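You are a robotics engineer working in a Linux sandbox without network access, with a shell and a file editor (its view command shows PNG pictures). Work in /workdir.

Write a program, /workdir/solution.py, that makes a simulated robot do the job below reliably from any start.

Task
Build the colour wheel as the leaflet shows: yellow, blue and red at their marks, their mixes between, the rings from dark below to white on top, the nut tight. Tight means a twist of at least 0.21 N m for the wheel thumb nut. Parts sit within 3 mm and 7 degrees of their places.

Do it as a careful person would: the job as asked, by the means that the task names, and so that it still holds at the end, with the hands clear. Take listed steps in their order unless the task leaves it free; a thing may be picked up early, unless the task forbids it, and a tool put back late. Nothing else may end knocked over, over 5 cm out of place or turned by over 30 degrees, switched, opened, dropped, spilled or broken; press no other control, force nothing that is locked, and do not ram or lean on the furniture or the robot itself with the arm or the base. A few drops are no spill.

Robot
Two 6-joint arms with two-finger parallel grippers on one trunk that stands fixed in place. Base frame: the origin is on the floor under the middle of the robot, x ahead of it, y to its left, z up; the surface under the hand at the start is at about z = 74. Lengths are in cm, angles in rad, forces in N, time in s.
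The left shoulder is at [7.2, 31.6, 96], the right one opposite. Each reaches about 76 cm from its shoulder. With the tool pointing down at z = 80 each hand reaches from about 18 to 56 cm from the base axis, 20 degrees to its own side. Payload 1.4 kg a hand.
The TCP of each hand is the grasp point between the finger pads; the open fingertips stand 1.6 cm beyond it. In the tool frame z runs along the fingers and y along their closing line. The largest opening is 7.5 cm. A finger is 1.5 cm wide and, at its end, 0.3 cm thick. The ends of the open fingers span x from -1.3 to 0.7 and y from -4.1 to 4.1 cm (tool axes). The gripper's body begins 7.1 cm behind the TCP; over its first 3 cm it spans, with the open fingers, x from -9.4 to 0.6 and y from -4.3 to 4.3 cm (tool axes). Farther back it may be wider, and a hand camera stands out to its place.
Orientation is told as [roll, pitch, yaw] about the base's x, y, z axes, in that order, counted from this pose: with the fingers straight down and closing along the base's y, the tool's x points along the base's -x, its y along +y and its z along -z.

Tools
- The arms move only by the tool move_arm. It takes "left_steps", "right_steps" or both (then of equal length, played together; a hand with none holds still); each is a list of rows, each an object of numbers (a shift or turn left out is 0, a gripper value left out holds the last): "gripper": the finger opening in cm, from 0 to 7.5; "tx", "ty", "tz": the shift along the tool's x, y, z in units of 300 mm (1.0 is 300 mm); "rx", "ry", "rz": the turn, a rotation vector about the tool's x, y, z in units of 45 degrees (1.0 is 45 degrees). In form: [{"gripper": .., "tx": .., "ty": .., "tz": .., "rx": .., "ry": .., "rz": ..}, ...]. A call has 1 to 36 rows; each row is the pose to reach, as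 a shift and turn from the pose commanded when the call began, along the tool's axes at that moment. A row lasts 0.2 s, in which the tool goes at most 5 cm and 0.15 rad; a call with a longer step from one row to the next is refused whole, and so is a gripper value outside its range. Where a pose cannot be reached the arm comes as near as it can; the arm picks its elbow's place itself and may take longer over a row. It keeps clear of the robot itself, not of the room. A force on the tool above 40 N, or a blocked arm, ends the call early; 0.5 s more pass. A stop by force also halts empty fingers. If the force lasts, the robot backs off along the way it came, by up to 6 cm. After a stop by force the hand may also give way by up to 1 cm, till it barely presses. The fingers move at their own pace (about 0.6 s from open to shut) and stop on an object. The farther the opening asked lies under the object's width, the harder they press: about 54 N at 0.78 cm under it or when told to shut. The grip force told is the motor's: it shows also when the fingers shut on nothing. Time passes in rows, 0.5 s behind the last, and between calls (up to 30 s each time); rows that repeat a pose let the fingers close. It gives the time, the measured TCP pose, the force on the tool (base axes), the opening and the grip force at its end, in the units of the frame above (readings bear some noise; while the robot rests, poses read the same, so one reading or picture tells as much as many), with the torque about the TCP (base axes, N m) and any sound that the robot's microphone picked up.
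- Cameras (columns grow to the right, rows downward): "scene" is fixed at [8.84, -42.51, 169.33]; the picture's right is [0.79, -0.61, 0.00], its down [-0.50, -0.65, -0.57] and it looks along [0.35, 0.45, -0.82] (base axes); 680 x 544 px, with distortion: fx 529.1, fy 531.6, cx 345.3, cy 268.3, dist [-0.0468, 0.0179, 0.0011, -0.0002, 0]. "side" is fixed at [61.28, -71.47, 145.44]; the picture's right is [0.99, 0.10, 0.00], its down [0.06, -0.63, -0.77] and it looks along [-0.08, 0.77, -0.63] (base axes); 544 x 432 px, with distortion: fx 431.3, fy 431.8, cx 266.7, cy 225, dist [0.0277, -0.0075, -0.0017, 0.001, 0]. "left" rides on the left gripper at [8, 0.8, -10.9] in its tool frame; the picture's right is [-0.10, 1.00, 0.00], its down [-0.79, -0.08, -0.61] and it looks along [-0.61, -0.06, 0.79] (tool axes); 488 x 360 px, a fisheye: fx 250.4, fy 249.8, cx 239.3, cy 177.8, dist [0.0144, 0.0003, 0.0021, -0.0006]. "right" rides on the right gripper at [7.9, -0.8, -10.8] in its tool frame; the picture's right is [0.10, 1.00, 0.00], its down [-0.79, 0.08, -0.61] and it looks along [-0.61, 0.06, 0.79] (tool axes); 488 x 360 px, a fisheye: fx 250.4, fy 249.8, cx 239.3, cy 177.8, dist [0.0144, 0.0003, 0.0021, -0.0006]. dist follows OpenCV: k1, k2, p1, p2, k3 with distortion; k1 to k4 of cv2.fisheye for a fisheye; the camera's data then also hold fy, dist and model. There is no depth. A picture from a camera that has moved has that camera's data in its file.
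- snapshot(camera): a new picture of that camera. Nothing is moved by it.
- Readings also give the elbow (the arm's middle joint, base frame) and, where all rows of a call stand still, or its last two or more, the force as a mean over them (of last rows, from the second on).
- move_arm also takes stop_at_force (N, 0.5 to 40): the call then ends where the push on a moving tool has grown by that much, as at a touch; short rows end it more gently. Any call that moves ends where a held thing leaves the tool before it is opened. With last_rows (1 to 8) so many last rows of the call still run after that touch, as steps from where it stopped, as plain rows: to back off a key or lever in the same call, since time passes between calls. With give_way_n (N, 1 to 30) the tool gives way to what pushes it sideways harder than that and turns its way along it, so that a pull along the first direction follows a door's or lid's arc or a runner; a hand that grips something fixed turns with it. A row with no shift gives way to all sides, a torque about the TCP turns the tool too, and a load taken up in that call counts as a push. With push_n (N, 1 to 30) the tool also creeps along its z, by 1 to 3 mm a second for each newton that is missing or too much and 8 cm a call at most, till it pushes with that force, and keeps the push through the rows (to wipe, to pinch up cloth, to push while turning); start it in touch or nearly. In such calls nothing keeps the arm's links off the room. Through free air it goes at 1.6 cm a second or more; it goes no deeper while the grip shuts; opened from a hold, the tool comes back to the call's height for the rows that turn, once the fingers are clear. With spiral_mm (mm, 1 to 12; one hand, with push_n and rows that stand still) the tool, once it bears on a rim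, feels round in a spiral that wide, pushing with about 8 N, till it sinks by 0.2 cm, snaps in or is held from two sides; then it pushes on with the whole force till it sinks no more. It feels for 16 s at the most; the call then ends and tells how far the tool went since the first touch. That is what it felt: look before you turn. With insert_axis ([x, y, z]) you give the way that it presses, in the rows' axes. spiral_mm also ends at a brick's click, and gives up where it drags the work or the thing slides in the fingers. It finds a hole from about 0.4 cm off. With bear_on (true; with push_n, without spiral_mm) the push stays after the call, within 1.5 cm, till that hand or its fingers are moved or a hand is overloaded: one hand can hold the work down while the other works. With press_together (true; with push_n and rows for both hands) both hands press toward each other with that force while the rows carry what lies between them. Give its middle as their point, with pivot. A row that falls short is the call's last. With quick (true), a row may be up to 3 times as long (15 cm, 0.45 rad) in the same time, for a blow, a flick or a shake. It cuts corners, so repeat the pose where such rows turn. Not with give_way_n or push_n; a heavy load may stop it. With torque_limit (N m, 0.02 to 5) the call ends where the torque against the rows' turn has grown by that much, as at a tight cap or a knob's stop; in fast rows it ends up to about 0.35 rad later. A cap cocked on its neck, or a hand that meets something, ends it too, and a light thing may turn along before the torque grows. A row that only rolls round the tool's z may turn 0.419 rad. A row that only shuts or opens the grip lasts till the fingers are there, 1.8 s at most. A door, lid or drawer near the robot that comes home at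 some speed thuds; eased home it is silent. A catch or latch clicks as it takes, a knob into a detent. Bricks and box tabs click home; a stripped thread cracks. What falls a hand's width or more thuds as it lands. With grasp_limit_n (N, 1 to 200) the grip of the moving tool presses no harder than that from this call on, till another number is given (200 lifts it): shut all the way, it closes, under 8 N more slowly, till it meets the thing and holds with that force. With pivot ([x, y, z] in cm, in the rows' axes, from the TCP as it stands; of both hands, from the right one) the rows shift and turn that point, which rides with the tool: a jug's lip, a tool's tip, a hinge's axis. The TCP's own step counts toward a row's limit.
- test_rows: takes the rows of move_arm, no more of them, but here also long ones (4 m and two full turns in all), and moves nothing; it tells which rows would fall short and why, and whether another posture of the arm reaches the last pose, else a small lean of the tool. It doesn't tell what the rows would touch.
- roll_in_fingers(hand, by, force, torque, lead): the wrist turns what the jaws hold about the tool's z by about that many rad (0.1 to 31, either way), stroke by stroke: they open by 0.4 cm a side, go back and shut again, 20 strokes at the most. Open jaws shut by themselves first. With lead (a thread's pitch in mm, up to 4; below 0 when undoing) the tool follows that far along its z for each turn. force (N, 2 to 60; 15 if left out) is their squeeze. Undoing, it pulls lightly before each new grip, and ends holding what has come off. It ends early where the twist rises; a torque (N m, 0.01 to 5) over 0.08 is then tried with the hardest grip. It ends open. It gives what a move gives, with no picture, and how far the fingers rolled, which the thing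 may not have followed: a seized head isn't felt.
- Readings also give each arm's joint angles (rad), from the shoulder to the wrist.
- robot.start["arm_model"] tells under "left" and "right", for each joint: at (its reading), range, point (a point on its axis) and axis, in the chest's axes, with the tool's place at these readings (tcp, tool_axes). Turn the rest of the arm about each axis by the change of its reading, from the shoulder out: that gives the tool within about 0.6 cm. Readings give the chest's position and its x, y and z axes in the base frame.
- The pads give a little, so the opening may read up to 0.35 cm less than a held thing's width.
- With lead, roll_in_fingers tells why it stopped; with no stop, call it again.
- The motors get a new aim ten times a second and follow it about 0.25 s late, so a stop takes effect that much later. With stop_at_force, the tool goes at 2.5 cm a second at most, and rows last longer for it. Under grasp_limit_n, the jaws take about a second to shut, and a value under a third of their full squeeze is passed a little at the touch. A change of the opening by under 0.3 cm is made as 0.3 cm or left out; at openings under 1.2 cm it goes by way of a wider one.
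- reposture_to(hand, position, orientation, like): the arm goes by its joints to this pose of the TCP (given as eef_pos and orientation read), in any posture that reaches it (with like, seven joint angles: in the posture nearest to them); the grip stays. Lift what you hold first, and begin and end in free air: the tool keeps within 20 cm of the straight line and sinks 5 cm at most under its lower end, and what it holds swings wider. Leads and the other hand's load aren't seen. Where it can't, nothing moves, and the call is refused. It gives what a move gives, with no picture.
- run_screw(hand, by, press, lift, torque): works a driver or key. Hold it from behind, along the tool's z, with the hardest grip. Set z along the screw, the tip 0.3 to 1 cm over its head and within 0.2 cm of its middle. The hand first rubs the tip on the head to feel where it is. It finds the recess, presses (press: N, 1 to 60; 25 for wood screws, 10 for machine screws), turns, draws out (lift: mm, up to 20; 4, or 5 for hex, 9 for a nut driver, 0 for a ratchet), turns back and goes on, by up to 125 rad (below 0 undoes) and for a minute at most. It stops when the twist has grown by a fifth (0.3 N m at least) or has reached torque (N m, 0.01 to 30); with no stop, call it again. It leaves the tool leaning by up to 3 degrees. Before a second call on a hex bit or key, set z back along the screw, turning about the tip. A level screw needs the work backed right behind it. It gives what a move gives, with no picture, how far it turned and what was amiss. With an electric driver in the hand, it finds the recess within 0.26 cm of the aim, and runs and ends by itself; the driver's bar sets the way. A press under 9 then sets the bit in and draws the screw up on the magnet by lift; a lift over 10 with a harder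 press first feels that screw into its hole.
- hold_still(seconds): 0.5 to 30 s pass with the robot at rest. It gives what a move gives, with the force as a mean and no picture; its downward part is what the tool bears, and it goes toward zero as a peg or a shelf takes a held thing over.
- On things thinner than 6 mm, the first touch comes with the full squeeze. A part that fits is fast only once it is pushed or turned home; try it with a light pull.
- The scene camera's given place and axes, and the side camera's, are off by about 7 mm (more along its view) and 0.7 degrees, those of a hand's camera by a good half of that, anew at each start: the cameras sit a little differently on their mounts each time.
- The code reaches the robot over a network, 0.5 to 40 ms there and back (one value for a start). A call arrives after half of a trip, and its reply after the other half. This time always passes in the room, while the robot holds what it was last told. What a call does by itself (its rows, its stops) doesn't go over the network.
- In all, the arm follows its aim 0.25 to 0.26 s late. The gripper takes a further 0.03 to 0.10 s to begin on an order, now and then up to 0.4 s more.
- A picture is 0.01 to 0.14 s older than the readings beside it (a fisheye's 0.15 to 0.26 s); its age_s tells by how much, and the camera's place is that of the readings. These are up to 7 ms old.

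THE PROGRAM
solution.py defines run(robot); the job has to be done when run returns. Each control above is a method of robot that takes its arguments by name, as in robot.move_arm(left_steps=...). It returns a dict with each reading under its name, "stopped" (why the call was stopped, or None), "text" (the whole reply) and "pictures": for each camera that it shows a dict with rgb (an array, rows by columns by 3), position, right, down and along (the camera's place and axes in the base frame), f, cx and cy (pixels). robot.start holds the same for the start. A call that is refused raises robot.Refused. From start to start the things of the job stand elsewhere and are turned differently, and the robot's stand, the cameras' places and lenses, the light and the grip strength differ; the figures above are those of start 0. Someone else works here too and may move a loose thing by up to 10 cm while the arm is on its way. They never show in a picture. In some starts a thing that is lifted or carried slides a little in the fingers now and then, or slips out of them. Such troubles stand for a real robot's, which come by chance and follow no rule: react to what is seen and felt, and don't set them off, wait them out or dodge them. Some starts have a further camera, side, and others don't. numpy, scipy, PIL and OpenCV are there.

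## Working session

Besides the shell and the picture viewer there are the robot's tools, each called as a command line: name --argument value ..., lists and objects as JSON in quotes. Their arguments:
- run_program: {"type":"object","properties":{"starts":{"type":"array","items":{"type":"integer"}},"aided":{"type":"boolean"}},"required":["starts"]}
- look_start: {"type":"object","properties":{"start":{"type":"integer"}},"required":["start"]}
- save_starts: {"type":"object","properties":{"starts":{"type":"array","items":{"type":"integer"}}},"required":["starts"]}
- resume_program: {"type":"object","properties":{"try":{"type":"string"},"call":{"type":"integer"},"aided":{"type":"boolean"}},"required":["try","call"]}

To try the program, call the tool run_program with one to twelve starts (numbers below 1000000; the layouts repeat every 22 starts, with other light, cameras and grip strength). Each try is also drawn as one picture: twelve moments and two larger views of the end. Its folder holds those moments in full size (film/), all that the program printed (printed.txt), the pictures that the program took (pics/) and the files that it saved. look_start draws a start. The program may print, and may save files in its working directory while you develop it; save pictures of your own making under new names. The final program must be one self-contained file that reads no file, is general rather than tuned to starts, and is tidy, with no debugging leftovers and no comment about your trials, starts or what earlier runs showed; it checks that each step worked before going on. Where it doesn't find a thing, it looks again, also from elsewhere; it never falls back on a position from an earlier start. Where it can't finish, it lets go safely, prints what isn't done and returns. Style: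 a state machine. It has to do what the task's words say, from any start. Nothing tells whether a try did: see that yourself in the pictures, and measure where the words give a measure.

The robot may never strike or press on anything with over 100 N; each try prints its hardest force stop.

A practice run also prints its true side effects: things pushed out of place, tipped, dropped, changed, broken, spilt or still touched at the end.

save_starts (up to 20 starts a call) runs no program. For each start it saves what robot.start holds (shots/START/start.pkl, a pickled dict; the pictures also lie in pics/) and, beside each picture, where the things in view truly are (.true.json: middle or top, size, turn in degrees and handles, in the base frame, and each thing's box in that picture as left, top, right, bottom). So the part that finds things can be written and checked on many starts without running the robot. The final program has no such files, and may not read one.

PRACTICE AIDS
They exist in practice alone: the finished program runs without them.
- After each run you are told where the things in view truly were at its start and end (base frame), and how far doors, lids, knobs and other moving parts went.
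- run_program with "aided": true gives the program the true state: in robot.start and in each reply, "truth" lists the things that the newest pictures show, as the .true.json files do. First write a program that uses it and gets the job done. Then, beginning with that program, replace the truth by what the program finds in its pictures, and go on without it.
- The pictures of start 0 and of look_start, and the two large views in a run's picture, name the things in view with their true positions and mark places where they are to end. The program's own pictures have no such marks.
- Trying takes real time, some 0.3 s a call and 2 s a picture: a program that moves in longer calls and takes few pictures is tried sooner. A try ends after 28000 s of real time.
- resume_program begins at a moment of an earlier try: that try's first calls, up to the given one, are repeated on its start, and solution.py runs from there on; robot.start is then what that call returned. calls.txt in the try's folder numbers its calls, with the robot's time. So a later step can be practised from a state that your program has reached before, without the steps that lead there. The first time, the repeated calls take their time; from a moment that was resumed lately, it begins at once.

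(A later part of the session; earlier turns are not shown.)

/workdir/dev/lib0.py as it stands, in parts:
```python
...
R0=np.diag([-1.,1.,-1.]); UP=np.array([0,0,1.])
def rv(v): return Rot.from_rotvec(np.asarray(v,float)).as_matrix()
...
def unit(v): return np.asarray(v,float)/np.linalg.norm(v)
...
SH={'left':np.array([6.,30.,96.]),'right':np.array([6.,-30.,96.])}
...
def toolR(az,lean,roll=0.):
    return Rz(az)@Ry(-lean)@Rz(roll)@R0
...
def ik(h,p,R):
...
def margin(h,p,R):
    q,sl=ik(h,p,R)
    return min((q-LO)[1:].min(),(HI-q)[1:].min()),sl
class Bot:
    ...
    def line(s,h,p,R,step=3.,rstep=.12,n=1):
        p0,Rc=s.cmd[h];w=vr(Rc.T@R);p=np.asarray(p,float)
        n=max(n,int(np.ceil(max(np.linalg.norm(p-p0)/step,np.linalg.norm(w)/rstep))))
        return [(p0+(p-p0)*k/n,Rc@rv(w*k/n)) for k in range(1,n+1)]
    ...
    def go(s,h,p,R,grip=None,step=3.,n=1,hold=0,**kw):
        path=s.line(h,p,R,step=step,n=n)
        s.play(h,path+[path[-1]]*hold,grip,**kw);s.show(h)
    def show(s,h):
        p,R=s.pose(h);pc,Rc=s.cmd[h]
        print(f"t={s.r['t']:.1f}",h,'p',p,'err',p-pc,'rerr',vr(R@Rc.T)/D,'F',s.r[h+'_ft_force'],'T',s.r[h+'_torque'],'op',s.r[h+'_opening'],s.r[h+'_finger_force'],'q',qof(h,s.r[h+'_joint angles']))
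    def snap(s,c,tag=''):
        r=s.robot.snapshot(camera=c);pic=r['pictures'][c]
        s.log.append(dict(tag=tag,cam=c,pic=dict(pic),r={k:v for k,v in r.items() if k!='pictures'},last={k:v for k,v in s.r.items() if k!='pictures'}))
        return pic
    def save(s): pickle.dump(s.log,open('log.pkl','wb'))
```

run_program --starts '[0]' --aided true

```text
start 0: the program ran to its end; ended at 23 s after 26 calls; force stops 0; side effects: none; picture: runs/004_start0/film.png
truly, at the start (base frame, cm): wheel base middle [54.0, 16.0, 80.8], turned -90.0 degrees; yellow colour block middle [54.2, 51.3, 76.1], turned 60.0 degrees; lime colour block middle [45.1, -10.4, 76.1], turned -123.0 degrees; green colour block middle [44.3, 36.1, 76.1], turned -56.0 degrees; teal colour block middle [34.7, -8.3, 74.9], turned -139.0 degrees; blue colour block middle [35.8, 33.6, 74.9], turned 66.0 degrees; indigo colour block middle [46.8, -31.4, 74.9], turned 123.0 degrees; violet colour block middle [62.5, 34.2, 76.1], turned -42.0 degrees; magenta colour block middle [70.1, -5.7, 76.1], turned -76.0 degrees; red colour block middle [49.7, -1.9, 76.1], turned 168.0 degrees; vermilion colour block middle [72.4, 49.9, 75.8], turned 81.0 degrees; orange colour block middle [66.8, -25.0, 76.1], turned 55.0 degrees; amber colour block middle [37.5, 56.7, 75.5], turned -34.0 degrees; black tone ring middle [62.0, -4.0, 76.0], turned -90.0 degrees; umber tone ring middle [53.0, 36.0, 76.0], turned -90.0 degrees; ochre tone ring middle [54.1, -18.8, 76.0], turned -171.0 degrees
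truly, at the end (base frame, cm): wheel base middle [45.7, 18.6, 80.8], turned -88.0 degrees; yellow colour block middle [53.9, 51.4, 76.1], turned 60.0 degrees; lime colour block middle [44.8, -10.3, 76.1], turned -123.0 degrees; green colour block middle [44.0, 36.2, 76.1], turned -56.0 degrees; teal colour block middle [34.7, -8.3, 74.9], turned -139.0 degrees; blue colour block middle [35.8, 33.6, 74.9], turned 66.0 degrees; indigo colour block middle [46.8, -31.4, 74.9], turned 123.0 degrees; violet colour block middle [62.2, 34.3, 76.1], turned -42.0 degrees; magenta colour block middle [69.8, -5.6, 76.1], turned -76.0 degrees; red colour block middle [49.4, -1.8, 76.1], turned 168.0 degrees; vermilion colour block middle [72.4, 49.9, 75.7], turned 81.0 degrees; orange colour block middle [66.6, -24.8, 76.1], turned 55.0 degrees; amber colour block middle [37.3, 56.7, 75.6], turned -32.0 degrees; black tone ring middle [61.7, -3.9, 76.0], turned -90.0 degrees; umber tone ring middle [52.7, 36.1, 76.0], turned -90.0 degrees; ochre tone ring middle [53.8, -18.7, 76.0], turned -171.0 degrees
.2 left p [54.79 15.64 80.65] err [-0.01 -0.36  1.15] rerr [-1.249 -0.15  -0.705] F [-0.4, 0.5, 3.6] T [-0.02, 0.09, -0.05] op 0.96 54.3 q [-0.279  0.946  1.129  0.759  1.599  0.024]
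t=10.4 left p [54.75 15.66 80.77] err [ 1.45 -0.79  0.77] rerr [-1.94  -2.756 -0.637] F [5.2, -2.6, 4.2] T [0.0, 0.1, -0.01] op 0.93 54.2 q [-0.279  0.894  1.229  0.665  1.599  0.024]
[([54.0, 16.0, 80.8], -90.0, 0)]
t=11.6 left p [54.6  15.72 80.86] err [ 2.8  -1.18  0.36] rerr [-2.733 -5.689 -0.624] F [6.6, -2.5, 1.3] T [-0.01, 0.09, 0.03] op 0.93 53.5 q [-0.279  0.838  1.339  0.559  1.599  0.024]
[([54.0, 16.0, 80.8], -90.0, 0)]
t=12.7 left p [54.32 15.85 80.94] err [ 4.02 -1.5  -0.06] rerr [-3.311 -8.089 -0.638] F [11.2, -3.6, -2.8] T [0.02, 0.09, 0.0] op 0.93 54.0 q [-0.278  0.787  1.436  0.466  1.597  0.024]
[([53.8, 16.1, 80.8], -90.0, 0)]
t=13.9 left p [53.09 16.24 80.99] err [ 4.29 -1.56 -0.51] rerr [-3.265 -8.644 -0.613] F [10.3, -2.6, -4.8] T [-0.1, -0.13, 0.0] op 0.93 53.8 q [-0.279  0.735  1.532  0.414  1.594  0.024]
[([52.6, 16.5, 80.8], -90.0, 0)]
t=15.1 left p [51.08 16.92 80.96] err [ 3.78 -1.33 -1.04] rerr [-2.662 -7.272 -0.43 ] F [8.2, -3.9, -7.1] T [-0.04, -0.06, -0.03] op 0.93 53.9 q [-0.278  0.679  1.625  0.403  1.59   0.024]
[([50.5, 17.2, 80.8], -90.0, 0)]
t=16.3 left p [48.76 17.59 80.95] err [ 2.96 -1.11 -1.55] rerr [-1.999 -5.138 -0.423] F [8.5, -2.3, -9.2] T [0.0, -0.09, 0.01] op 0.93 54.2 q [-0.279  0.625  1.709  0.412  1.587  0.024]
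[([48.1, 17.9, 80.8], -89.0, 0)]
t=17.4 left p [46.43 18.31 80.95] err [ 2.13 -0.84 -2.05] rerr [-1.263 -3.147 -0.265] F [7.4, -1.8, -9.7] T [-0.04, -0.12, 0.0] op 0.9 54.3 q [-0.278  0.572  1.791  0.421  1.585  0.024]
[([45.7, 18.6, 80.8], -88.0, 0)]
t=18.9 left p [46.53 18.18 80.71] err [ 0.1  -0.13 -0.24] rerr [-0.877 -1.527 -0.468] F [-0.6, -0.8, -5.0] T [-0.05, -0.16, -0.03] op 0.87 53.7 q [-0.281  0.6    1.747  0.464  1.585  0.023]
[([45.7, 18.6, 80.8], -88.0, 0)]
t=20.2 left p [46.63 18.06 81.13] err [ 0.1  -0.12  0.42] rerr [-0.654 -1.176 -0.489] F [-2.5, 1.3, 0.1] T [-0.03, -0.01, -0.05] op 7.47 0.1 q [-0.283  0.602  1.724  0.492  1.585  0.023]
t=21.8 left p [47.17 17.92 91.67] err [ 0.54 -0.14 -1.46] rerr [-0.366  0.115 -0.52 ] F [0.2, 0.3, 0.0] T [-0.04, -0.05, -0.04] op 7.47 0.1 q [-0.283  0.515  1.419  0.909  1.585  0.023]
t=22.7 left p [46.21 21.83 95.85] err [ 1.21 -0.17 -0.15] rerr [ 0.045 -1.568  1.362] F [2.0, -1.6, 0.5] T [-0.04, -0.05, 0.04] op 7.47 0.0 q [-0.202  0.4    1.422  0.993  1.589  0.073]
```

```bash
cd /workdir/dev; cat > cam0.py <<'E'
from lib0 import *
from scipy.optimize import least_squares
from PIL import Image
class Cam:
    def __init__(s,pic):
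        s.rgb=np.asarray(pic['rgb']);s.p=np.array(pic['position'],float)
        M=np.array([pic['right'],pic['down'],pic['along']],float).T;u,_,v=np.linalg.svd(M);s.R=u@v
        s.f=np.array([pic['f'],pic.get('fy',pic['f'])]);s.c=np.array([pic['cx'],pic['cy']]);s.k=np.array(pic['dist']);s.fish=pic['model']=='fisheye'
    def pc(s,X):
        k=s.k
        if s.fish:
            r=np.hypot(X[...,0],X[...,1])+1e-12;t=np.arctan2(r,X[...,2]);t2=t*t
            return X[...,:2]*(t*(1+t2*(k[0]+t2*(k[1]+t2*(k[2]+t2*k[3]))))/r)[...,None]*s.f+s.c
        x=X[...,0]/X[...,2];y=X[...,1]/X[...,2];r2=x*x+y*y;g=1+r2*(k[0]+r2*(k[1]+r2*k[4]))
        return np.stack([x*g+2*k[2]*x*y+k[3]*(r2+2*x*x),y*g+k[2]*(r2+2*y*y)+2*k[3]*x*y],-1)*s.f+s.c
    def px(s,X): return s.pc((np.asarray(X,float)-s.p)@s.R)
    def ray(s,uv):
        uv=np.asarray(uv,float).reshape(-1,1,2);K=np.array([[s.f[0],0,s.c[0]],[0,s.f[1],s.c[1]],[0,0,1]])
        n=(cv2.fisheye.undistortPoints(uv,K,s.k) if s.fish else cv2.undistortPoints(uv,K,s.k)).reshape(-1,2)
        d=np.c_[n,np.ones(len(n))]@s.R.T
        return d/np.linalg.norm(d,axis=1)[:,None]
    def plane(s,uv,z):
        d=s.ray(uv);return s.p+d*((z-s.p[2])/d[:,2])[:,None]
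    def top(s,c,half,z,res):
        g=np.arange(-half,half,res);X,Y=np.meshgrid(c[0]+g,c[1]-g)
        uv=s.px(np.stack([X,Y,0*X+z],-1)).astype(np.float32)
        return cv2.remap(s.rgb,uv[...,0],uv[...,1],cv2.INTER_CUBIC)
def load(run): return pickle.load(open(f'/workdir/runs/{run}/log.pkl','rb'))
E
cat > t2.py <<'E'
from cam0 import *
L=load('002_start0');e=[x for x in L if x['tag']=='c'][0];c=Cam(e['pic'])
# outline corners read off the picture (2x view)
inner={180:[(459,297),(532,273)],150:[(532,273),(608,282)]}
pts=[((459,297),('i',195)),((532,273),('i',165)),((608,282),('i',135)),((418,346),('i',225)),((415,398),('i',255)),((437,443),('i',285)),((486,466),('i',315)),((551,467),('i',345)),((601,453),('i',15)),
 ((390,218),('s',195)),((519,168),('s',165)),((669,179),('p',135)),((748,264),('p',105)),((310,311),('p',225))]
def res(x):
    c.p=x[:3];c.R=rv(x[3:6])@R_;r={'i':x[6],'s':x[6]+4.6,'p':x[6]+5.3}
    return np.concatenate([c.px([54+r[k]/np.cos(15*D)*np.cos(a*D),16+r[k]/np.cos(15*D)*np.sin(a*D),76.8])-(np.array(uv)/2-.25) for uv,(k,a) in pts])
R_=c.R.copy();p_=c.p.copy()
o=least_squares(res,[*c.p,0,0,0,6.3]);print(o.x[:3]-p_,o.x[3:6]/D,o.x[6],o.fun)
res(o.x);Image.fromarray(c.top([54,16],14,76.8,.02)).save('../v/a.png')
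E
python3 t2.py
```

```text
[-0.481 -0.177  0.511] [1.183 1.206 0.821] 6.515011620423127 [ 0.148 -0.087 -0.129 -0.984 -0.815 -0.308 -0.505  0.09  -0.821  0.501  2.165 -1.031  1.601 -0.429 -2.63   1.158 -0.127  0.271 -0.484  1.279  1.514 -0.27  -0.485 -0.5
  0.546  0.379 -0.01   0.005]
```

View /workdir/v/a.png

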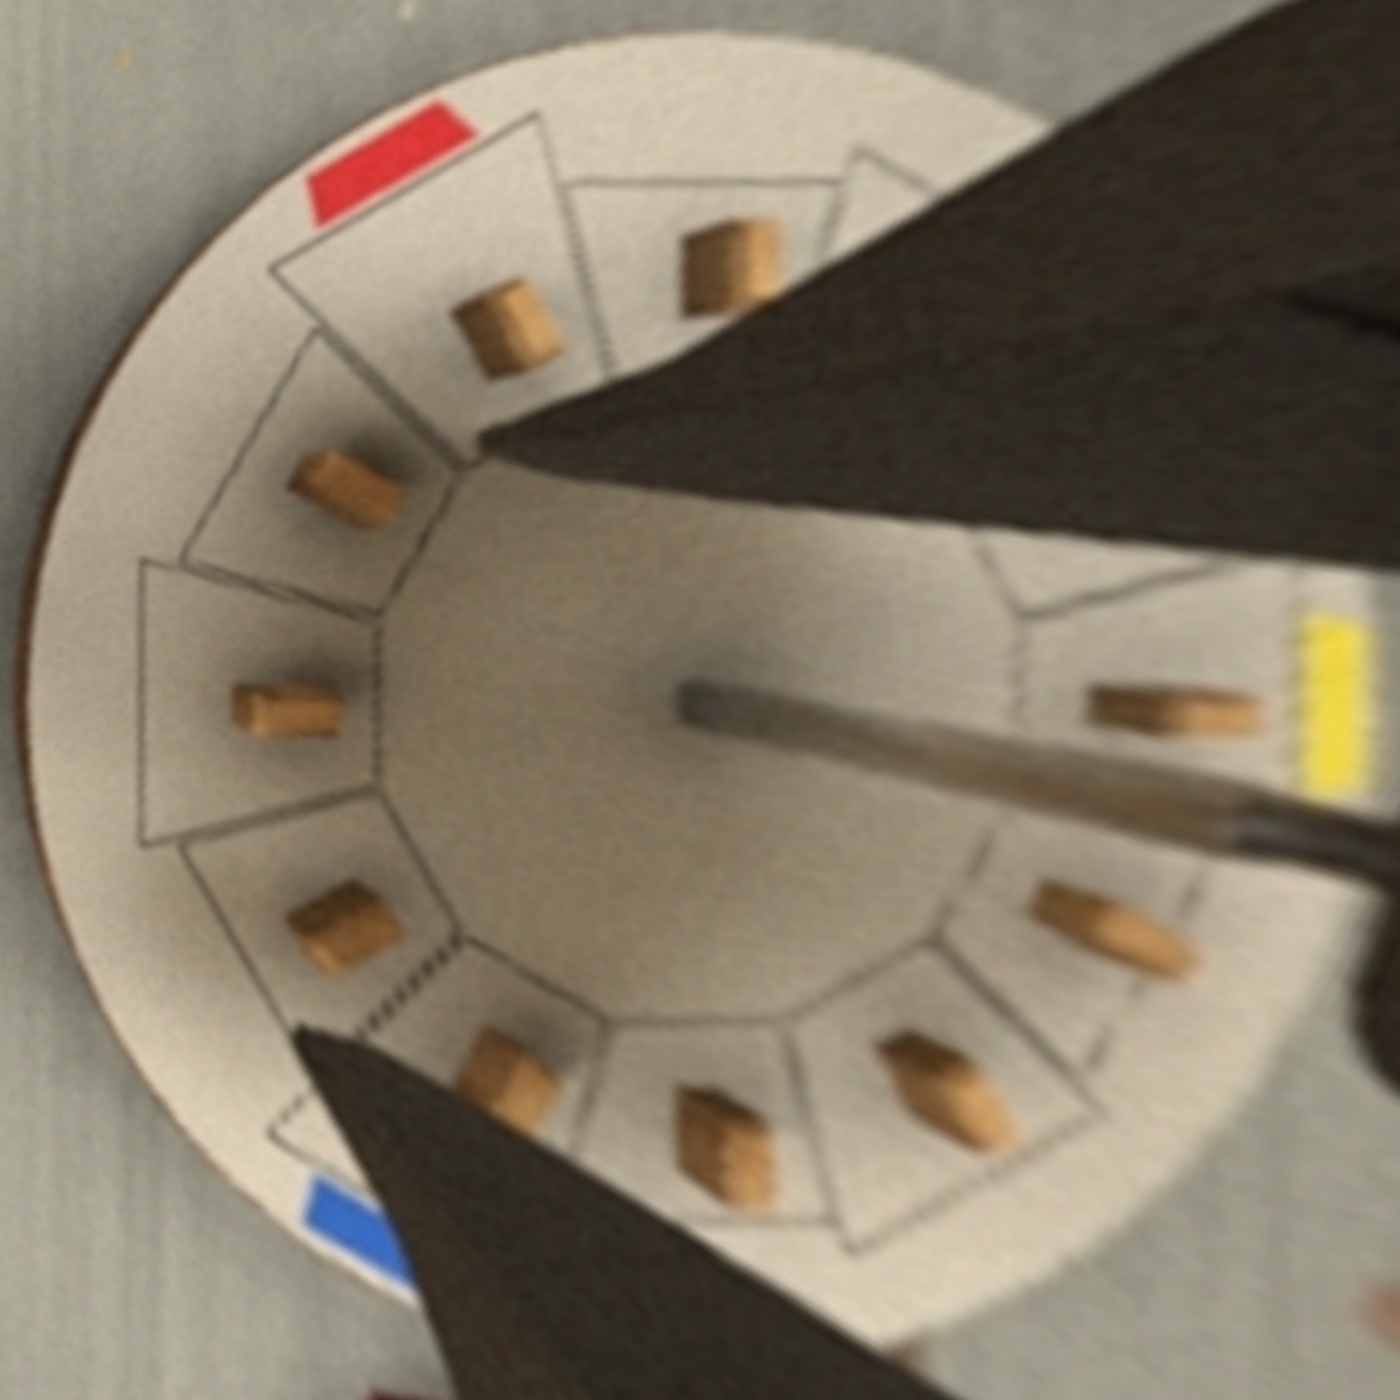

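```bash
cd /workdir/dev; cat > e4.py <<'E'
def run(robot):
    b=Bot(robot);rng=np.random.default_rng(1)
    W=np.array([t['centre'] for t in robot.start['truth'] if t['name']=='wheel base'][0]);W[2]=76.8
    for h,sg in (('left',1),('right',-1)):
        p=np.array([32,30*sg,98.])
        b.r=robot.reposture_to(hand=h,position=list(p),orientation=[0,0,0]);b.cmd[h]=(p,R0.copy());b.show(h)
        b.log.append(dict(tag='cmd',h=h,cmd=b.cmd[h],r={k:v for k,v in b.r.items() if k not in('pictures','truth')}))
        n=0
        while n<24:
            p=np.array([rng.uniform(33,56),W[1]+sg*rng.uniform(-8,22),rng.uniform(84,96)])
            az=math.atan2(*(p-SH[h])[1::-1])
            R=toolR(az+rng.uniform(-1.7,1.7)*(rng.random()<.6),rng.uniform(-.1,.6),rng.uniform(-.6,.6))
            m,sl=margin(h,p,R)
            if m<.08 or sl<.8: continue
            c=p+R@[8,0,-10.9];v=R.T@(W-c);v/=np.linalg.norm(v)
            if v@unit([-.4,0,.9])<.8: continue
            path=b.line(h,p,R)
            def ok(p,R):
                m,sl=margin(h,p,R)
                pts=np.array([p+R@np.array(k) for k in ([0,4,1.6],[0,-4,1.6],[8,0,-10.9],[4,0,-11],[-9,4,-7],[-9,-4,-7],[0,0,-7])])
                dd=np.hypot(*(pts-W)[:,:2].T)
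                return m>.03 and sl>.4 and not ((dd<7)&(pts[:,2]<89.5)).any() and pts[:,2].min()>81
            if not all(ok(*x) for x in path): continue
            n+=1
            b.go(h,p,R,hold=2);b.snap(h,'cal');b.log[-1]['cmd']=b.cmd[h]
            if n%3==0:
                for k in range(2):
                    p2=p+rng.uniform(-1,1,3);R2=rv(rng.uniform(-.04,.04,3))@R
                    if ok(p2,R2): b.go(h,p2,R2,hold=1);b.snap(h,'cal');b.log[-1]['cmd']=b.cmd[h]
        b.go(h,b.cmd[h][0]*[1,1,0]+[-4,0,98],b.cmd[h][1])
        b.go(h,[28,40*sg,98],toolR(0,0))
    b.save()
E
cat lib0.py e4.py > ../solution.py
```

```text
(no output)
```

run_program --starts '[1,4,9]' --aided true

```text
start 1: the program ran to its end; ended at 166 s after 166 calls; force stops 0; side effects: none; picture: runs/005_start1/film.png
truly, at the start (base frame, cm): wheel base middle [54.0, 1.0, 80.8], turned -90.0 degrees; yellow colour block middle [53.5, 29.6, 76.1], turned -130.0 degrees; lime colour block middle [45.1, -30.2, 76.1], turned 57.0 degrees; green colour block middle [38.3, 18.7, 75.8], turned 171.0 degrees; teal colour block middle [52.9, -19.0, 76.1], turned -99.0 degrees; blue colour block middle [48.6, 43.6, 76.1], turned 93.0 degrees; indigo colour block middle [39.6, -44.8, 74.9], turned 72.0 degrees; violet colour block middle [66.6, 21.7, 76.1], turned -47.0 degrees; magenta colour block middle [69.7, -42.9, 75.9], turned -124.0 degrees; red colour block middle [38.7, -17.2, 75.8], turned -164.0 degrees; vermilion colour block middle [67.5, 32.5, 76.1], turned -86.0 degrees; orange colour block middle [60.7, -25.9, 76.1], turned -94.0 degrees; amber colour block middle [36.9, 30.0, 75.5], turned -47.0 degrees; black tone ring middle [62.0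, -19.0, 76.0], turned -90.0 degrees; umber tone ring middle [53.0, 21.0, 76.0], turned -90.0 degrees; ochre tone ring middle [51.9, -45.3, 74.8], turned 55.0 degrees
truly, at the end (base frame, cm): wheel base middle [54.0, 1.0, 80.8], turned -90.0 degrees; yellow colour block middle [53.5, 29.6, 76.1], turned -130.0 degrees; lime colour block middle [45.1, -30.2, 76.1], turned 57.0 degrees; green colour block middle [38.3, 18.7, 75.8], turned 171.0 degrees; teal colour block middle [52.9, -19.0, 76.1], turned -99.0 degrees; blue colour block middle [48.6, 43.6, 76.1], turned 93.0 degrees; indigo colour block middle [39.6, -44.8, 74.9], turned 72.0 degrees; violet colour block middle [66.6, 21.7, 76.1], turned -47.0 degrees; magenta colour block middle [69.7, -42.9, 75.9], turned -124.0 degrees; red colour block middle [38.7, -17.2, 75.8], turned -164.0 degrees; vermilion colour block middle [67.5, 32.5, 76.1], turned -86.0 degrees; orange colour block middle [60.7, -25.9, 76.1], turned -94.0 degrees; amber colour block middle [36.9, 30.0, 75.5], turned -47.0 degrees; black tone ring middle [62.0, -19.0, 76.0], turned -90.0 degrees; umber tone ring middle [53.0, 21.0, 76.0], turned -90.0 degrees; ochre tone ring middle [51.9, -45.3, 74.8], turned 55.0 degrees
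.06, 0.03] op 7.5 0.0 q [0.33  0.389 1.487 0.819 1.58  0.311]
t=143.5 right p [ 47.55 -16.05  95.36] err [ 0.053 -0.176  0.078] rerr [-0.573 -0.925 -0.985] F [-1.6, -0.3, 0.0] T [-0.02, -0.03, -0.02] op 7.5 0.1 q [0.293 0.391 1.482 0.822 1.566 0.291]
t=145.7 right p [39.57 -2.25 86.89] err [-0.273  0.367  0.874] rerr [ 0.959  0.277 -0.589] F [0.8, 0.0, 0.8] T [0.02, 0.04, 0.02] op 7.5 0.1 q [0.681 0.408 1.82  0.398 1.562 0.065]
t=147.6 right p [ 50.64 -12.14  86.77] err [0.382 0.029 0.547] rerr [ 0.671 -1.767  0.811] F [-3.5, -1.7, -1.4] T [0.0, -0.03, 0.07] op 7.5 0.1 q [0.365 0.932 0.901 1.143 1.566 0.159]
t=149.8 right p [35.52 -4.84 84.55] err [-0.023 -0.476 -0.767] rerr [-1.703  1.285  0.611] F [2.8, 1.6, 0.4] T [-0.02, 0.01, 0.01] op 7.5 0.0 q [0.653 0.449 1.815 0.607 1.559 0.44 ]
t=150.7 right p [35.48 -4.74 84.53] err [-0.306 -0.88  -0.071] rerr [-1.78   0.213  0.652] F [-0.2, -1.1, 0.3] T [-0.04, -0.02, 0.01] op 7.5 0.1 q [0.651 0.45  1.813 0.607 1.559 0.468]
t=151.7 right p [35.67 -4.61 84.58] err [-0.7   -1.189 -1.16 ] rerr [-2.756  2.232 -1.241] F [-0.1, -0.9, -0.6] T [-0.01, 0.04, -0.03] op 7.5 0.1 q [0.651 0.45  1.815 0.599 1.557 0.463]
t=153.8 right p [ 40.46 -18.54  93.17] err [-0.061  0.395 -0.326] rerr [ 0.558  0.087 -0.846] F [-1.3, -0.4, -0.6] T [0.02, -0.01, -0.01] op 7.5 0.2 q [0.295 0.417 1.497 1.11  1.56  0.183]
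t=155.6 right p [ 37.23 -19.83  93.54] err [-0.151 -0.043 -0.104] rerr [0.212 1.743 0.72 ] F [1.4, -0.2, 1.3] T [0.01, 0.04, 0.04] op 7.5 0.1 q [ 0.311 -0.094  2.143  0.548  1.621  0.223]
t=159.4 right p [ 34.58 -16.67  95.62] err [ 0.143 -0.547 -0.043] rerr [-0.143 -1.025 -1.448] F [-2.7, -0.8, -1.0] T [-0.02, -0.07, -0.04] op 7.5 0.1 q [ 0.461  0.115  1.778  1.131  1.374 -1.213]
t=160.3 right p [ 35.15 -16.54  94.85] err [-0.063 -0.422  0.033] rerr [-0.917 -1.006 -0.82 ] F [-2.0, 0.2, -1.3] T [-0.02, -0.02, 0.01] op 7.5 0.1 q [ 0.438  0.162  1.754  1.136  1.335 -1.243]
t=161.3 right p [ 33.63 -15.53  96.16] err [ 0.086 -0.085  0.014] rerr [0.017 1.23  0.888] F [2.3, 0.3, 1.1] T [-0.01, 0.03, 0.04] op 7.5 0.1 q [ 0.487  0.084  1.792  1.129  1.337 -1.216]
t=162.2 right p [ 30.6  -14.88  98.4 ] err [1.056 0.565 0.4  ] rerr [ 1.949 -1.082  1.199] F [1.0, 0.3, 1.3] T [0.02, 0.0, 0.04] op 7.5 0.0 q [ 0.553 -0.058  1.852  1.145  1.339 -1.154]
t=165.7 right p [ 28.19 -39.64  97.74] err [ 0.19  0.36 -0.26] rerr [ 0.71  -1.364  1.899] F [-1.4, 0.7, -1.1] T [0.03, -0.03, 0.02] op 7.5 0.1 q [-0.356  0.023  1.81   1.292  1.55  -0.389]

start 4: the program ran to its end; ended at 175 s after 166 calls; force stops 0; side effects: none; picture: runs/005_start4/film.png
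truly, at the start (base frame, cm): wheel base middle [54.4, 5.6, 80.8], turned -90.0 degrees; yellow colour block middle [54.1, 34.2, 76.1], turned -130.0 degrees; lime colour block middle [39.9, -36.4, 76.1], turned 135.0 degrees; green colour block middle [37.5, 28.5, 75.5], turned -118.0 degrees; teal colour block middle [53.3, -14.4, 76.1], turned -99.0 degrees; blue colour block middle [53.1, 47.3, 76.1], turned 24.0 degrees; indigo colour block middle [35.3, -27.4, 74.9], turned 66.0 degrees; violet colour block middle [62.8, 25.7, 76.1], turned -68.0 degrees; magenta colour block middle [69.7, -35.2, 76.1], turned -21.0 degrees; red colour block middle [41.2, -13.9, 76.1], turned -81.0 degrees; vermilion colour block middle [66.6, 36.6, 76.1], turned 77.0 degrees; orange colour block middle [64.5, -26.8, 76.1], turned -136.0 degrees; amber colour block middle [34.6, 42.6, 74.9], turned -109.0 degrees; black tone ring middle [62.1, -13.4, 76.0], turned 23.0 degrees; umber tone ring middle [53.5, 25.6, 76.0], turned -90.0 degrees; ochre tone ring middle [52.5, -36.4, 76.0], turned 42.0 degrees
truly, at the end (base frame, cm): wheel base middle [54.4, 5.6, 80.8], turned -90.0 degrees; yellow colour block middle [54.1, 34.2, 76.1], turned -130.0 degrees; lime colour block middle [39.9, -36.4, 76.1], turned 135.0 degrees; green colour block middle [37.5, 28.5, 75.5], turned -118.0 degrees; teal colour block middle [53.3, -14.4, 76.1], turned -99.0 degrees; blue colour block middle [53.1, 47.3, 76.1], turned 24.0 degrees; indigo colour block middle [35.3, -27.4, 74.9], turned 66.0 degrees; violet colour block middle [62.8, 25.7, 76.1], turned -68.0 degrees; magenta colour block middle [69.7, -35.2, 76.1], turned -21.0 degrees; red colour block middle [41.2, -13.9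, 76.1], turned -81.0 degrees; vermilion colour block middle [66.6, 36.6, 76.1], turned 77.0 degrees; orange colour block middle [64.5, -26.8, 76.1], turned -136.0 degrees; amber colour block middle [34.6, 42.6, 74.9], turned -109.0 degrees; black tone ring middle [62.1, -13.4, 76.0], turned 23.0 degrees; umber tone ring middle [53.5, 25.6, 76.0], turned -90.0 degrees; ochre tone ring middle [52.5, -36.4, 76.0], turned 42.0 degrees
 op 7.49 0.1 q [ 0.84   0.195  1.88   0.56   1.614 -0.276]
t=145.7 right p [33.28 -1.61 92.23] err [0.937 0.098 0.009] rerr [-0.092 -1.018 -1.473] F [0.8, 0.5, 0.9] T [-0.01, -0.03, -0.04] op 7.49 0.1 q [ 0.848  0.195  1.881  0.562  1.6   -0.278]
t=150.8 right p [39.18  7.87 89.17] err [0.072 0.05  0.76 ] rerr [ 0.151 -1.871  1.271] F [-2.8, -3.3, -1.4] T [-0.02, -0.06, 0.01] op 7.49 0.1 q [0.752 0.934 0.829 1.356 1.525 1.831]
t=156.0 right p [37.78  3.13 84.03] err [-0.223 -0.587 -1.475] rerr [-1.849  2.11  -1.226] F [1.9, 2.7, -0.5] T [0.0, 0.04, 0.01] op 7.49 0.0 q [ 0.848  0.908  1.063  1.086  1.573 -0.454]
t=157.9 right p [45.   -6.41 84.02] err [-0.514 -0.253 -1.36 ] rerr [-1.264  2.249  1.254] F [1.2, 0.9, -0.5] T [-0.02, 0.02, 0.03] op 7.49 0.1 q [ 0.583  0.576  1.67   0.466  1.578 -0.375]
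t=158.9 right p [46.06 -5.62 85.07] err [-0.323 -0.384 -0.097] rerr [-0.979 -0.065  0.626] F [-0.7, -1.3, 0.1] T [-0.04, -0.04, 0.03] op 7.49 0.1 q [ 0.581  0.578  1.628  0.468  1.574 -0.368]
t=159.9 right p [45.76 -6.34 84.84] err [-0.113  0.179 -1.264] rerr [-0.745  2.029  1.37 ] F [2.6, 1.4, 0.0] T [0.02, 0.06, 0.03] op 7.49 0.0 q [ 0.583  0.567  1.655  0.463  1.607 -0.351]
t=162.9 right p [43.84 -1.06 88.73] err [ 0.189 -0.237  0.833] rerr [ 0.721 -1.486 -1.236] F [-3.8, -2.3, -1.8] T [0.03, -0.01, -0.04] op 7.49 0.0 q [ 0.728  0.86   0.962  1.255  1.534 -1.272]
t=167.3 right p [ 46.03 -15.81  93.6 ] err [-0.231  0.294 -1.025] rerr [-0.11   2.339  1.72 ] F [3.5, 0.0, 0.7] T [0.01, 0.03, 0.03] op 7.49 0.0 q [0.311 0.459 1.431 0.925 1.543 0.188]
t=169.0 right p [ 50.83 -10.07  94.71] err [ 0.008 -0.046  0.774] rerr [ 1.541 -1.073  1.007] F [-3.9, -1.9, -1.6] T [0.01, -0.02, 0.07] op 7.49 0.1 q [0.435 0.775 0.874 1.197 1.78  0.654]
t=170.0 right p [ 50.56 -10.5   93.7 ] err [-0.392  0.095  0.127] rerr [-0.11   0.658 -0.395] F [1.1, 1.5, 0.5] T [0.01, 0.04, -0.04] op 7.49 0.0 q [0.429 0.773 0.916 1.18  1.778 0.654]
t=171.0 right p [49.95 -9.01 94.12] err [0.035 0.112 0.768] rerr [ 1.398 -1.062  0.847] F [-3.7, -1.8, -0.4] T [0.02, -0.01, 0.02] op 7.49 0.1 q [0.461 0.806 0.84  1.246 1.782 0.703]
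t=172.2 right p [46.66 -8.66 97.23] err [ 0.745  0.462 -0.77 ] rerr [ 1.079 -0.198  0.775] F [3.0, 1.6, 1.5] T [0.08, -0.01, 0.07] op 7.49 0.0 q [0.497 0.698 0.899 1.318 1.789 0.744]
t=175.1 right p [ 28.85 -40.46  97.68] err [ 0.85 -0.46 -0.32] rerr [-1.269 -0.494 -2.011] F [1.8, -1.2, 0.9] T [-0.04, -0.02, -0.04] op 7.49 0.0 q [-0.36   0.063  1.773  1.292  1.59  -0.325]

start 9: the program ran to its end; ended at 154 s after 164 calls; force stops 0; side effects: none; picture: runs/005_start9/film.png
truly, at the start (base frame, cm): wheel base middle [54.0, 11.0, 80.8], turned -90.0 degrees; yellow colour block middle [35.2, 30.5, 74.9], turned 74.0 degrees; lime colour block middle [44.8, -32.0, 76.1], turned -16.0 degrees; green colour block middle [36.1, 42.1, 74.9], turned 23.0 degrees; teal colour block middle [33.9, -10.0, 74.9], turned -142.0 degrees; blue colour block middle [51.8, 41.4, 76.1], turned -89.0 degrees; indigo colour block middle [35.7, -18.4, 74.9], turned 117.0 degrees; violet colour block middle [61.7, 40.4, 76.1], turned -25.0 degrees; magenta colour block middle [70.5, -20.2, 76.1], turned -84.0 degrees; red colour block middle [43.9, -10.6, 76.1], turned -166.0 degrees; vermilion colour block middle [71.2, 43.5, 76.1], turned -101.0 degrees; orange colour block middle [68.4, -27.5, 76.1], turned 89.0 degrees; amber colour block middle [40.8, 53.3, 76.1], turned -156.0 degrees; black tone ring middle [62.0, -9.0, 76.0], turned -90.0 degrees; umber tone ring middle [53.0, 31.0, 76.0], turned -90.0 degrees; ochre tone ring middle [51.7, -31.8, 76.0], turned 177.0 degrees
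truly, at the end (base frame, cm): wheel base middle [54.0, 11.0, 80.8], turned -90.0 degrees; yellow colour block middle [35.2, 30.5, 74.9], turned 74.0 degrees; lime colour block middle [44.8, -32.0, 76.1], turned -16.0 degrees; green colour block middle [36.1, 42.1, 74.9], turned 23.0 degrees; teal colour block middle [33.9, -10.0, 74.9], turned -142.0 degrees; blue colour block middle [51.8, 41.4, 76.1], turned -89.0 degrees; indigo colour block middle [35.7, -18.4, 74.9], turned 117.0 degrees; violet colour block middle [61.7, 40.4, 76.1], turned -25.0 degrees; magenta colour block middle [70.5, -20.2, 76.1], turned -84.0 degrees; red colour block middle [43.9, -10.6, 76.1], turned -166.0 degrees; vermilion colour block middle [71.2, 43.5, 76.1], turned -101.0 degrees; orange colour block middle [68.4, -27.5, 76.1], turned 89.0 degrees; amber colour block middle [40.8, 53.3, 76.1], turned -156.0 degrees; black tone ring middle [62.0, -9.0, 76.0], turned -90.0 degrees; umber tone ring middle [53.0, 31.0, 76.0], turned -90.0 degrees; ochre tone ring middle [51.7, -31.8, 76.0], turned 177.0 degrees
0.03] op 7.51 0.1 q [0.686 0.88  0.796 1.339 1.782 0.761]
t=134.1 right p [44.71  0.78 93.75] err [0.013 0.817 1.041] rerr [ 1.842 -1.691  0.318] F [-3.1, -1.6, -1.4] T [0.05, 0.0, 0.0] op 7.51 0.0 q [0.682 0.929 0.627 1.377 1.784 0.761]
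t=136.4 right p [40.01 -4.62 83.74] err [-0.459 -0.025 -0.918] rerr [-2.043  1.43  -0.715] F [1.1, 1.8, -0.8] T [0.01, 0.03, -0.01] op 7.51 0.0 q [0.649 0.586 1.63  0.634 1.592 0.007]
t=137.9 right p [39.89 -8.57 91.46] err [ 0.333  1.065 -0.423] rerr [ 1.173 -0.126  1.603] F [1.6, 1.1, -0.5] T [0.06, 0.03, 0.02] op 7.51 0.1 q [0.632 0.314 1.738 0.686 1.77  0.136]
t=140.5 right p [40.13 -3.57 88.51] err [-0.198 -0.008  0.21 ] rerr [-0.41  -1.312 -0.984] F [-2.4, -0.7, -0.1] T [0.01, -0.05, -0.02] op 7.51 0.0 q [ 0.541  0.482  1.637  0.667  1.129 -0.55 ]
t=141.4 right p [40.46 -2.99 88.13] err [ 0.175 -0.27   0.323] rerr [-0.088 -1.523 -1.065] F [-1.4, -1.6, -0.1] T [0.01, -0.08, -0.07] op 7.51 0.2 q [ 0.546  0.546  1.545  0.745  1.115 -0.574]
t=142.3 right p [39.83 -4.33 87.52] err [-0.563  0.11  -0.989] rerr [-1.163  2.472 -0.304] F [2.2, 2.1, -0.7] T [-0.02, 0.05, -0.03] op 7.51 0.1 q [ 0.531  0.527  1.597  0.744  1.117 -0.611]
t=144.4 right p [41.45  9.9  84.91] err [-0.824 -0.845  0.278] rerr [-0.466  1.239  1.215] F [-2.3, -1.9, -0.1] T [-0.02, 0.06, 0.07] op 7.51 0.0 q [ 0.85   0.747  1.386  0.431  1.555 -0.127]
t=146.2 right p [37.45  4.96 90.44] err [-0.329  0.596  0.639] rerr [ 1.485 -0.658  1.265] F [-3.0, -2.5, -0.7] T [0.05, 0.0, 0.02] op 7.51 0.1 q [ 0.841  0.756  1.07   1.066  1.56  -0.073]
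t=148.3 right p [ 39.97 -10.41  87.94] err [-0.352  0.072 -0.691] rerr [-1.258  1.704  0.826] F [1.4, 0.9, 0.5] T [-0.01, 0.02, 0.03] op 7.51 0.1 q [0.503 0.248 1.993 0.396 1.56  0.148]
t=149.2 right p [ 40.32 -10.78  88.54] err [ 0.164 -0.037 -0.745] rerr [-1.883  0.028  0.321] F [1.2, 1.6, -0.2] T [0.0, -0.03, -0.02] op 7.51 0.1 q [0.48  0.232 1.993 0.396 1.538 0.15 ]
t=150.2 right p [ 40.16 -10.35  88.52] err [-0.821 -0.329 -0.15 ] rerr [ 0.522  2.056 -0.277] F [-0.2, -0.2, -0.2] T [0.02, 0.07, -0.01] op 7.51 0.1 q [0.501 0.232 1.991 0.394 1.562 0.147]
t=151.5 right p [37.53 -9.85 96.87] err [ 0.549  0.171 -1.13 ] rerr [0.948 0.091 0.913] F [-0.4, -0.2, -0.6] T [0.06, -0.02, 0.02] op 7.51 0.0 q [0.557 0.052 1.869 0.667 1.59  0.173]
t=154.3 right p [ 28.02 -39.79  97.71] err [ 0.02  0.21 -0.29] rerr [ 0.62  -1.322 -0.852] F [-1.2, 1.1, -1.3] T [0.03, -0.02, 0.01] op 7.51 0.1 q [-0.367  0.023  1.812  1.292  1.553 -0.351]
```

```bash
cd /workdir; ls -d runs/*; ls -la --time-style=full-iso runs/*start1 runs/*start4 runs/*start9
```

```text
runs/002_start0
runs/003_start0
runs/004_start0
runs/005_start1
runs/005_start4
runs/005_start9
runs/005_start1:
total 43160
drwxr-xr-x 4 agent agent     4096 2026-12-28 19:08:25.701494263 +0000 .
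drwxr-xr-x 8 agent agent     4096 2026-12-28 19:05:33.925487018 +0000 ..
-rw-r--r-- 1 agent agent     3283 1970-01-01 00:00:00.000000000 +0000 calls.txt
drwxr-xr-x 2 agent agent     4096 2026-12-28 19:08:25.685494262 +0000 film
-rw-r--r-- 1 agent agent  1385263 1970-01-01 00:00:00.000000000 +0000 film.png
-rw-r--r-- 1 agent agent 42758573 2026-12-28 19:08:15.613493837 +0000 log.pkl
drwxr-xr-x 2 agent agent     4096 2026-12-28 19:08:12.446247359 +0000 pics
-rw-r--r-- 1 agent agent    15980 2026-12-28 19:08:15.582015182 +0000 printed.txt
-rw-r--r-- 1 agent agent     5790 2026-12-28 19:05:33.931820671 +0000 solution.py

runs/005_start4:
total 43100
drwxr-xr-x 4 agent agent     4096 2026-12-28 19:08:32.481494549 +0000 .
drwxr-xr-x 8 agent agent     4096 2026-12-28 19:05:33.925487018 +0000 ..
-rw-r--r-- 1 agent agent     3278 1970-01-01 00:00:00.000000000 +0000 calls.txt
drwxr-xr-x 2 agent agent     4096 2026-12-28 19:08:32.465494548 +0000 film
-rw-r--r-- 1 agent agent  1326692 1970-01-01 00:00:00.000000000 +0000 film.png
-rw-r--r-- 1 agent agent 42758795 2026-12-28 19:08:23.429494167 +0000 log.pkl
drwxr-xr-x 2 agent agent     4096 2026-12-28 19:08:20.256361185 +0000 pics
-rw-r--r-- 1 agent agent    16120 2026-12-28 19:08:23.401494166 +0000 printed.txt
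-rw-r--r-- 1 agent agent     5790 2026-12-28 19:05:32.550518413 +0000 solution.py

runs/005_start9:
total 42612
drwxr-xr-x 4 agent agent     4096 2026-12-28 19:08:20.857494058 +0000 .
drwxr-xr-x 8 agent agent     4096 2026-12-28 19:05:33.925487018 +0000 ..
-rw-r--r-- 1 agent agent     3233 1970-01-01 00:00:00.000000000 +0000 calls.txt
drwxr-xr-x 2 agent agent     4096 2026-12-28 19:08:20.841494058 +0000 film
-rw-r--r-- 1 agent agent  1363281 1970-01-01 00:00:00.000000000 +0000 film.png
-rw-r--r-- 1 agent agent 42224205 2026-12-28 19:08:10.869493637 +0000 log.pkl
drwxr-xr-x 2 agent agent     4096 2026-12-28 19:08:07.768800414 +0000 pics
-rw-r--r-- 1 agent agent    15904 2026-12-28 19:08:10.769493633 +0000 printed.txt
-rw-r--r-- 1 agent agent     5790 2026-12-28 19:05:33.108656882 +0000 solution.py
```

```bash
cd /workdir/dev; df -h /workdir | tail -1; cat > t3.py <<'E'
from cam0 import *
from PIL import ImageDraw
W=Image.new('RGB',(1800,1300),'white');d=ImageDraw.Draw(W)
row=0
for run in ('005_start1','005_start4','005_start9'):
  L=load(run)
  for h in SH:
    E=[];M=[];Q=[];pq=None
    for e in L:
        if e['tag']=='cal' and e['cam']==h:
            r=e['last'];p=np.array(r[h+'_eef_pos']);R=Rot.from_euler('xyz',r[h+'_orientation']).as_matrix()@R0
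            q=ik(h,p,R)[0];qc=ik(h,*e['cmd'])[0]
            if pq is not None: E.append(q-qc);M.append(q-pq);Q.append(q)
            pq=q
    E=np.array(E);M=np.array(M);Q=np.array(Q)
    print(run,h)
    for j in range(6):
        up=M[:,j]>.004;dn=M[:,j]<-.004
        print('  j',j,'up %.1f (%.1f) dn %.1f (%.1f)'%(1e3*np.median(E[up,j]),1e3*np.median(abs(E[up,j]-np.median(E[up,j]))),1e3*np.median(E[dn,j]),1e3*np.median(abs(E[dn,j]-np.median(E[dn,j])))),end='')
        x0,y0=150+300*j,108+216*row
        d.line([x0-140,y0,x0+140,y0],fill='gray');d.line([x0,y0-100,x0,y0+100],fill='gray')
        for v in (-.02,.02): d.line([x0-140,y0+v*2500,x0+140,y0+v*2500],fill=(220,220,220))
        for m,e in zip(M[:,j],E[:,j]):
            x=x0+np.arcsinh(m/.02)*25;y=y0-e*2500;d.ellipse([x-2,y-2,x+2,y+2],fill='red')
    print();row+=1
W.save('../v/a.png')
E
python3 t3.py
```

```text
/dev/vda        252G  1.7G   80G   3% /
005_start1 left
  j 0 up -4.0 (2.3) dn 5.1 (1.7)  j 1 up -27.0 (3.0) dn 29.8 (2.3)  j 2 up -13.9 (2.7) dn 22.6 (6.3)  j 3 up -18.3 (2.9) dn 17.5 (4.3)  j 4 up -14.8 (1.8) dn 12.9 (2.9)  j 5 up -14.1 (3.4) dn 14.2 (2.7)
005_start1 right
  j 0 up -5.3 (2.3) dn 3.2 (2.8)  j 1 up -22.6 (4.4) dn 25.6 (5.2)  j 2 up -16.8 (4.1) dn 20.5 (3.0)  j 3 up -22.9 (4.7) dn 23.0 (5.3)  j 4 up -17.4 (6.9) dn 19.1 (3.9)  j 5 up -16.9 (1.3) dn 16.8 (3.4)
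005_start4 left
  j 0 up -5.5 (2.4) dn 5.4 (1.0)  j 1 up -24.4 (2.1) dn 26.9 (2.7)  j 2 up -13.7 (4.7) dn 21.4 (2.4)  j 3 up -20.5 (1.6) dn 24.7 (3.1)  j 4 up -21.3 (2.3) dn 20.8 (3.9)  j 5 up -17.1 (2.6) dn 18.7 (2.3)
005_start4 right
  j 0 up -5.4 (1.8) dn 2.3 (3.6)  j 1 up -28.7 (4.8) dn 30.2 (6.7)  j 2 up -16.2 (7.8) dn 22.5 (8.6)  j 3 up -22.1 (5.3) dn 21.0 (2.8)  j 4 up -18.5 (2.1) dn 18.9 (1.3)  j 5 up -16.8 (1.7) dn 14.6 (0.7)
005_start9 left
  j 0 up -8.8 (2.7) dn 6.4 (3.5)  j 1 up -24.4 (2.7) dn 17.9 (5.0)  j 2 up -10.6 (6.0) dn 25.8 (2.3)  j 3 up -19.9 (3.0) dn 18.0 (5.9)  j 4 up -17.5 (1.3) dn 16.7 (1.7)  j 5 up -17.2 (2.0) dn 16.8 (2.3)
005_start9 right
  j 0 up -5.2 (2.0) dn 8.2 (2.0)  j 1 up -27.9 (4.6) dn 30.5 (4.2)  j 2 up -15.9 (3.6) dn 22.7 (8.2)  j 3 up -25.6 (4.6) dn 26.3 (3.8)  j 4 up -21.2 (1.1) dn 19.8 (3.5)  j 5 up -11.9 (1.9) dn 15.2 (2.0)
```

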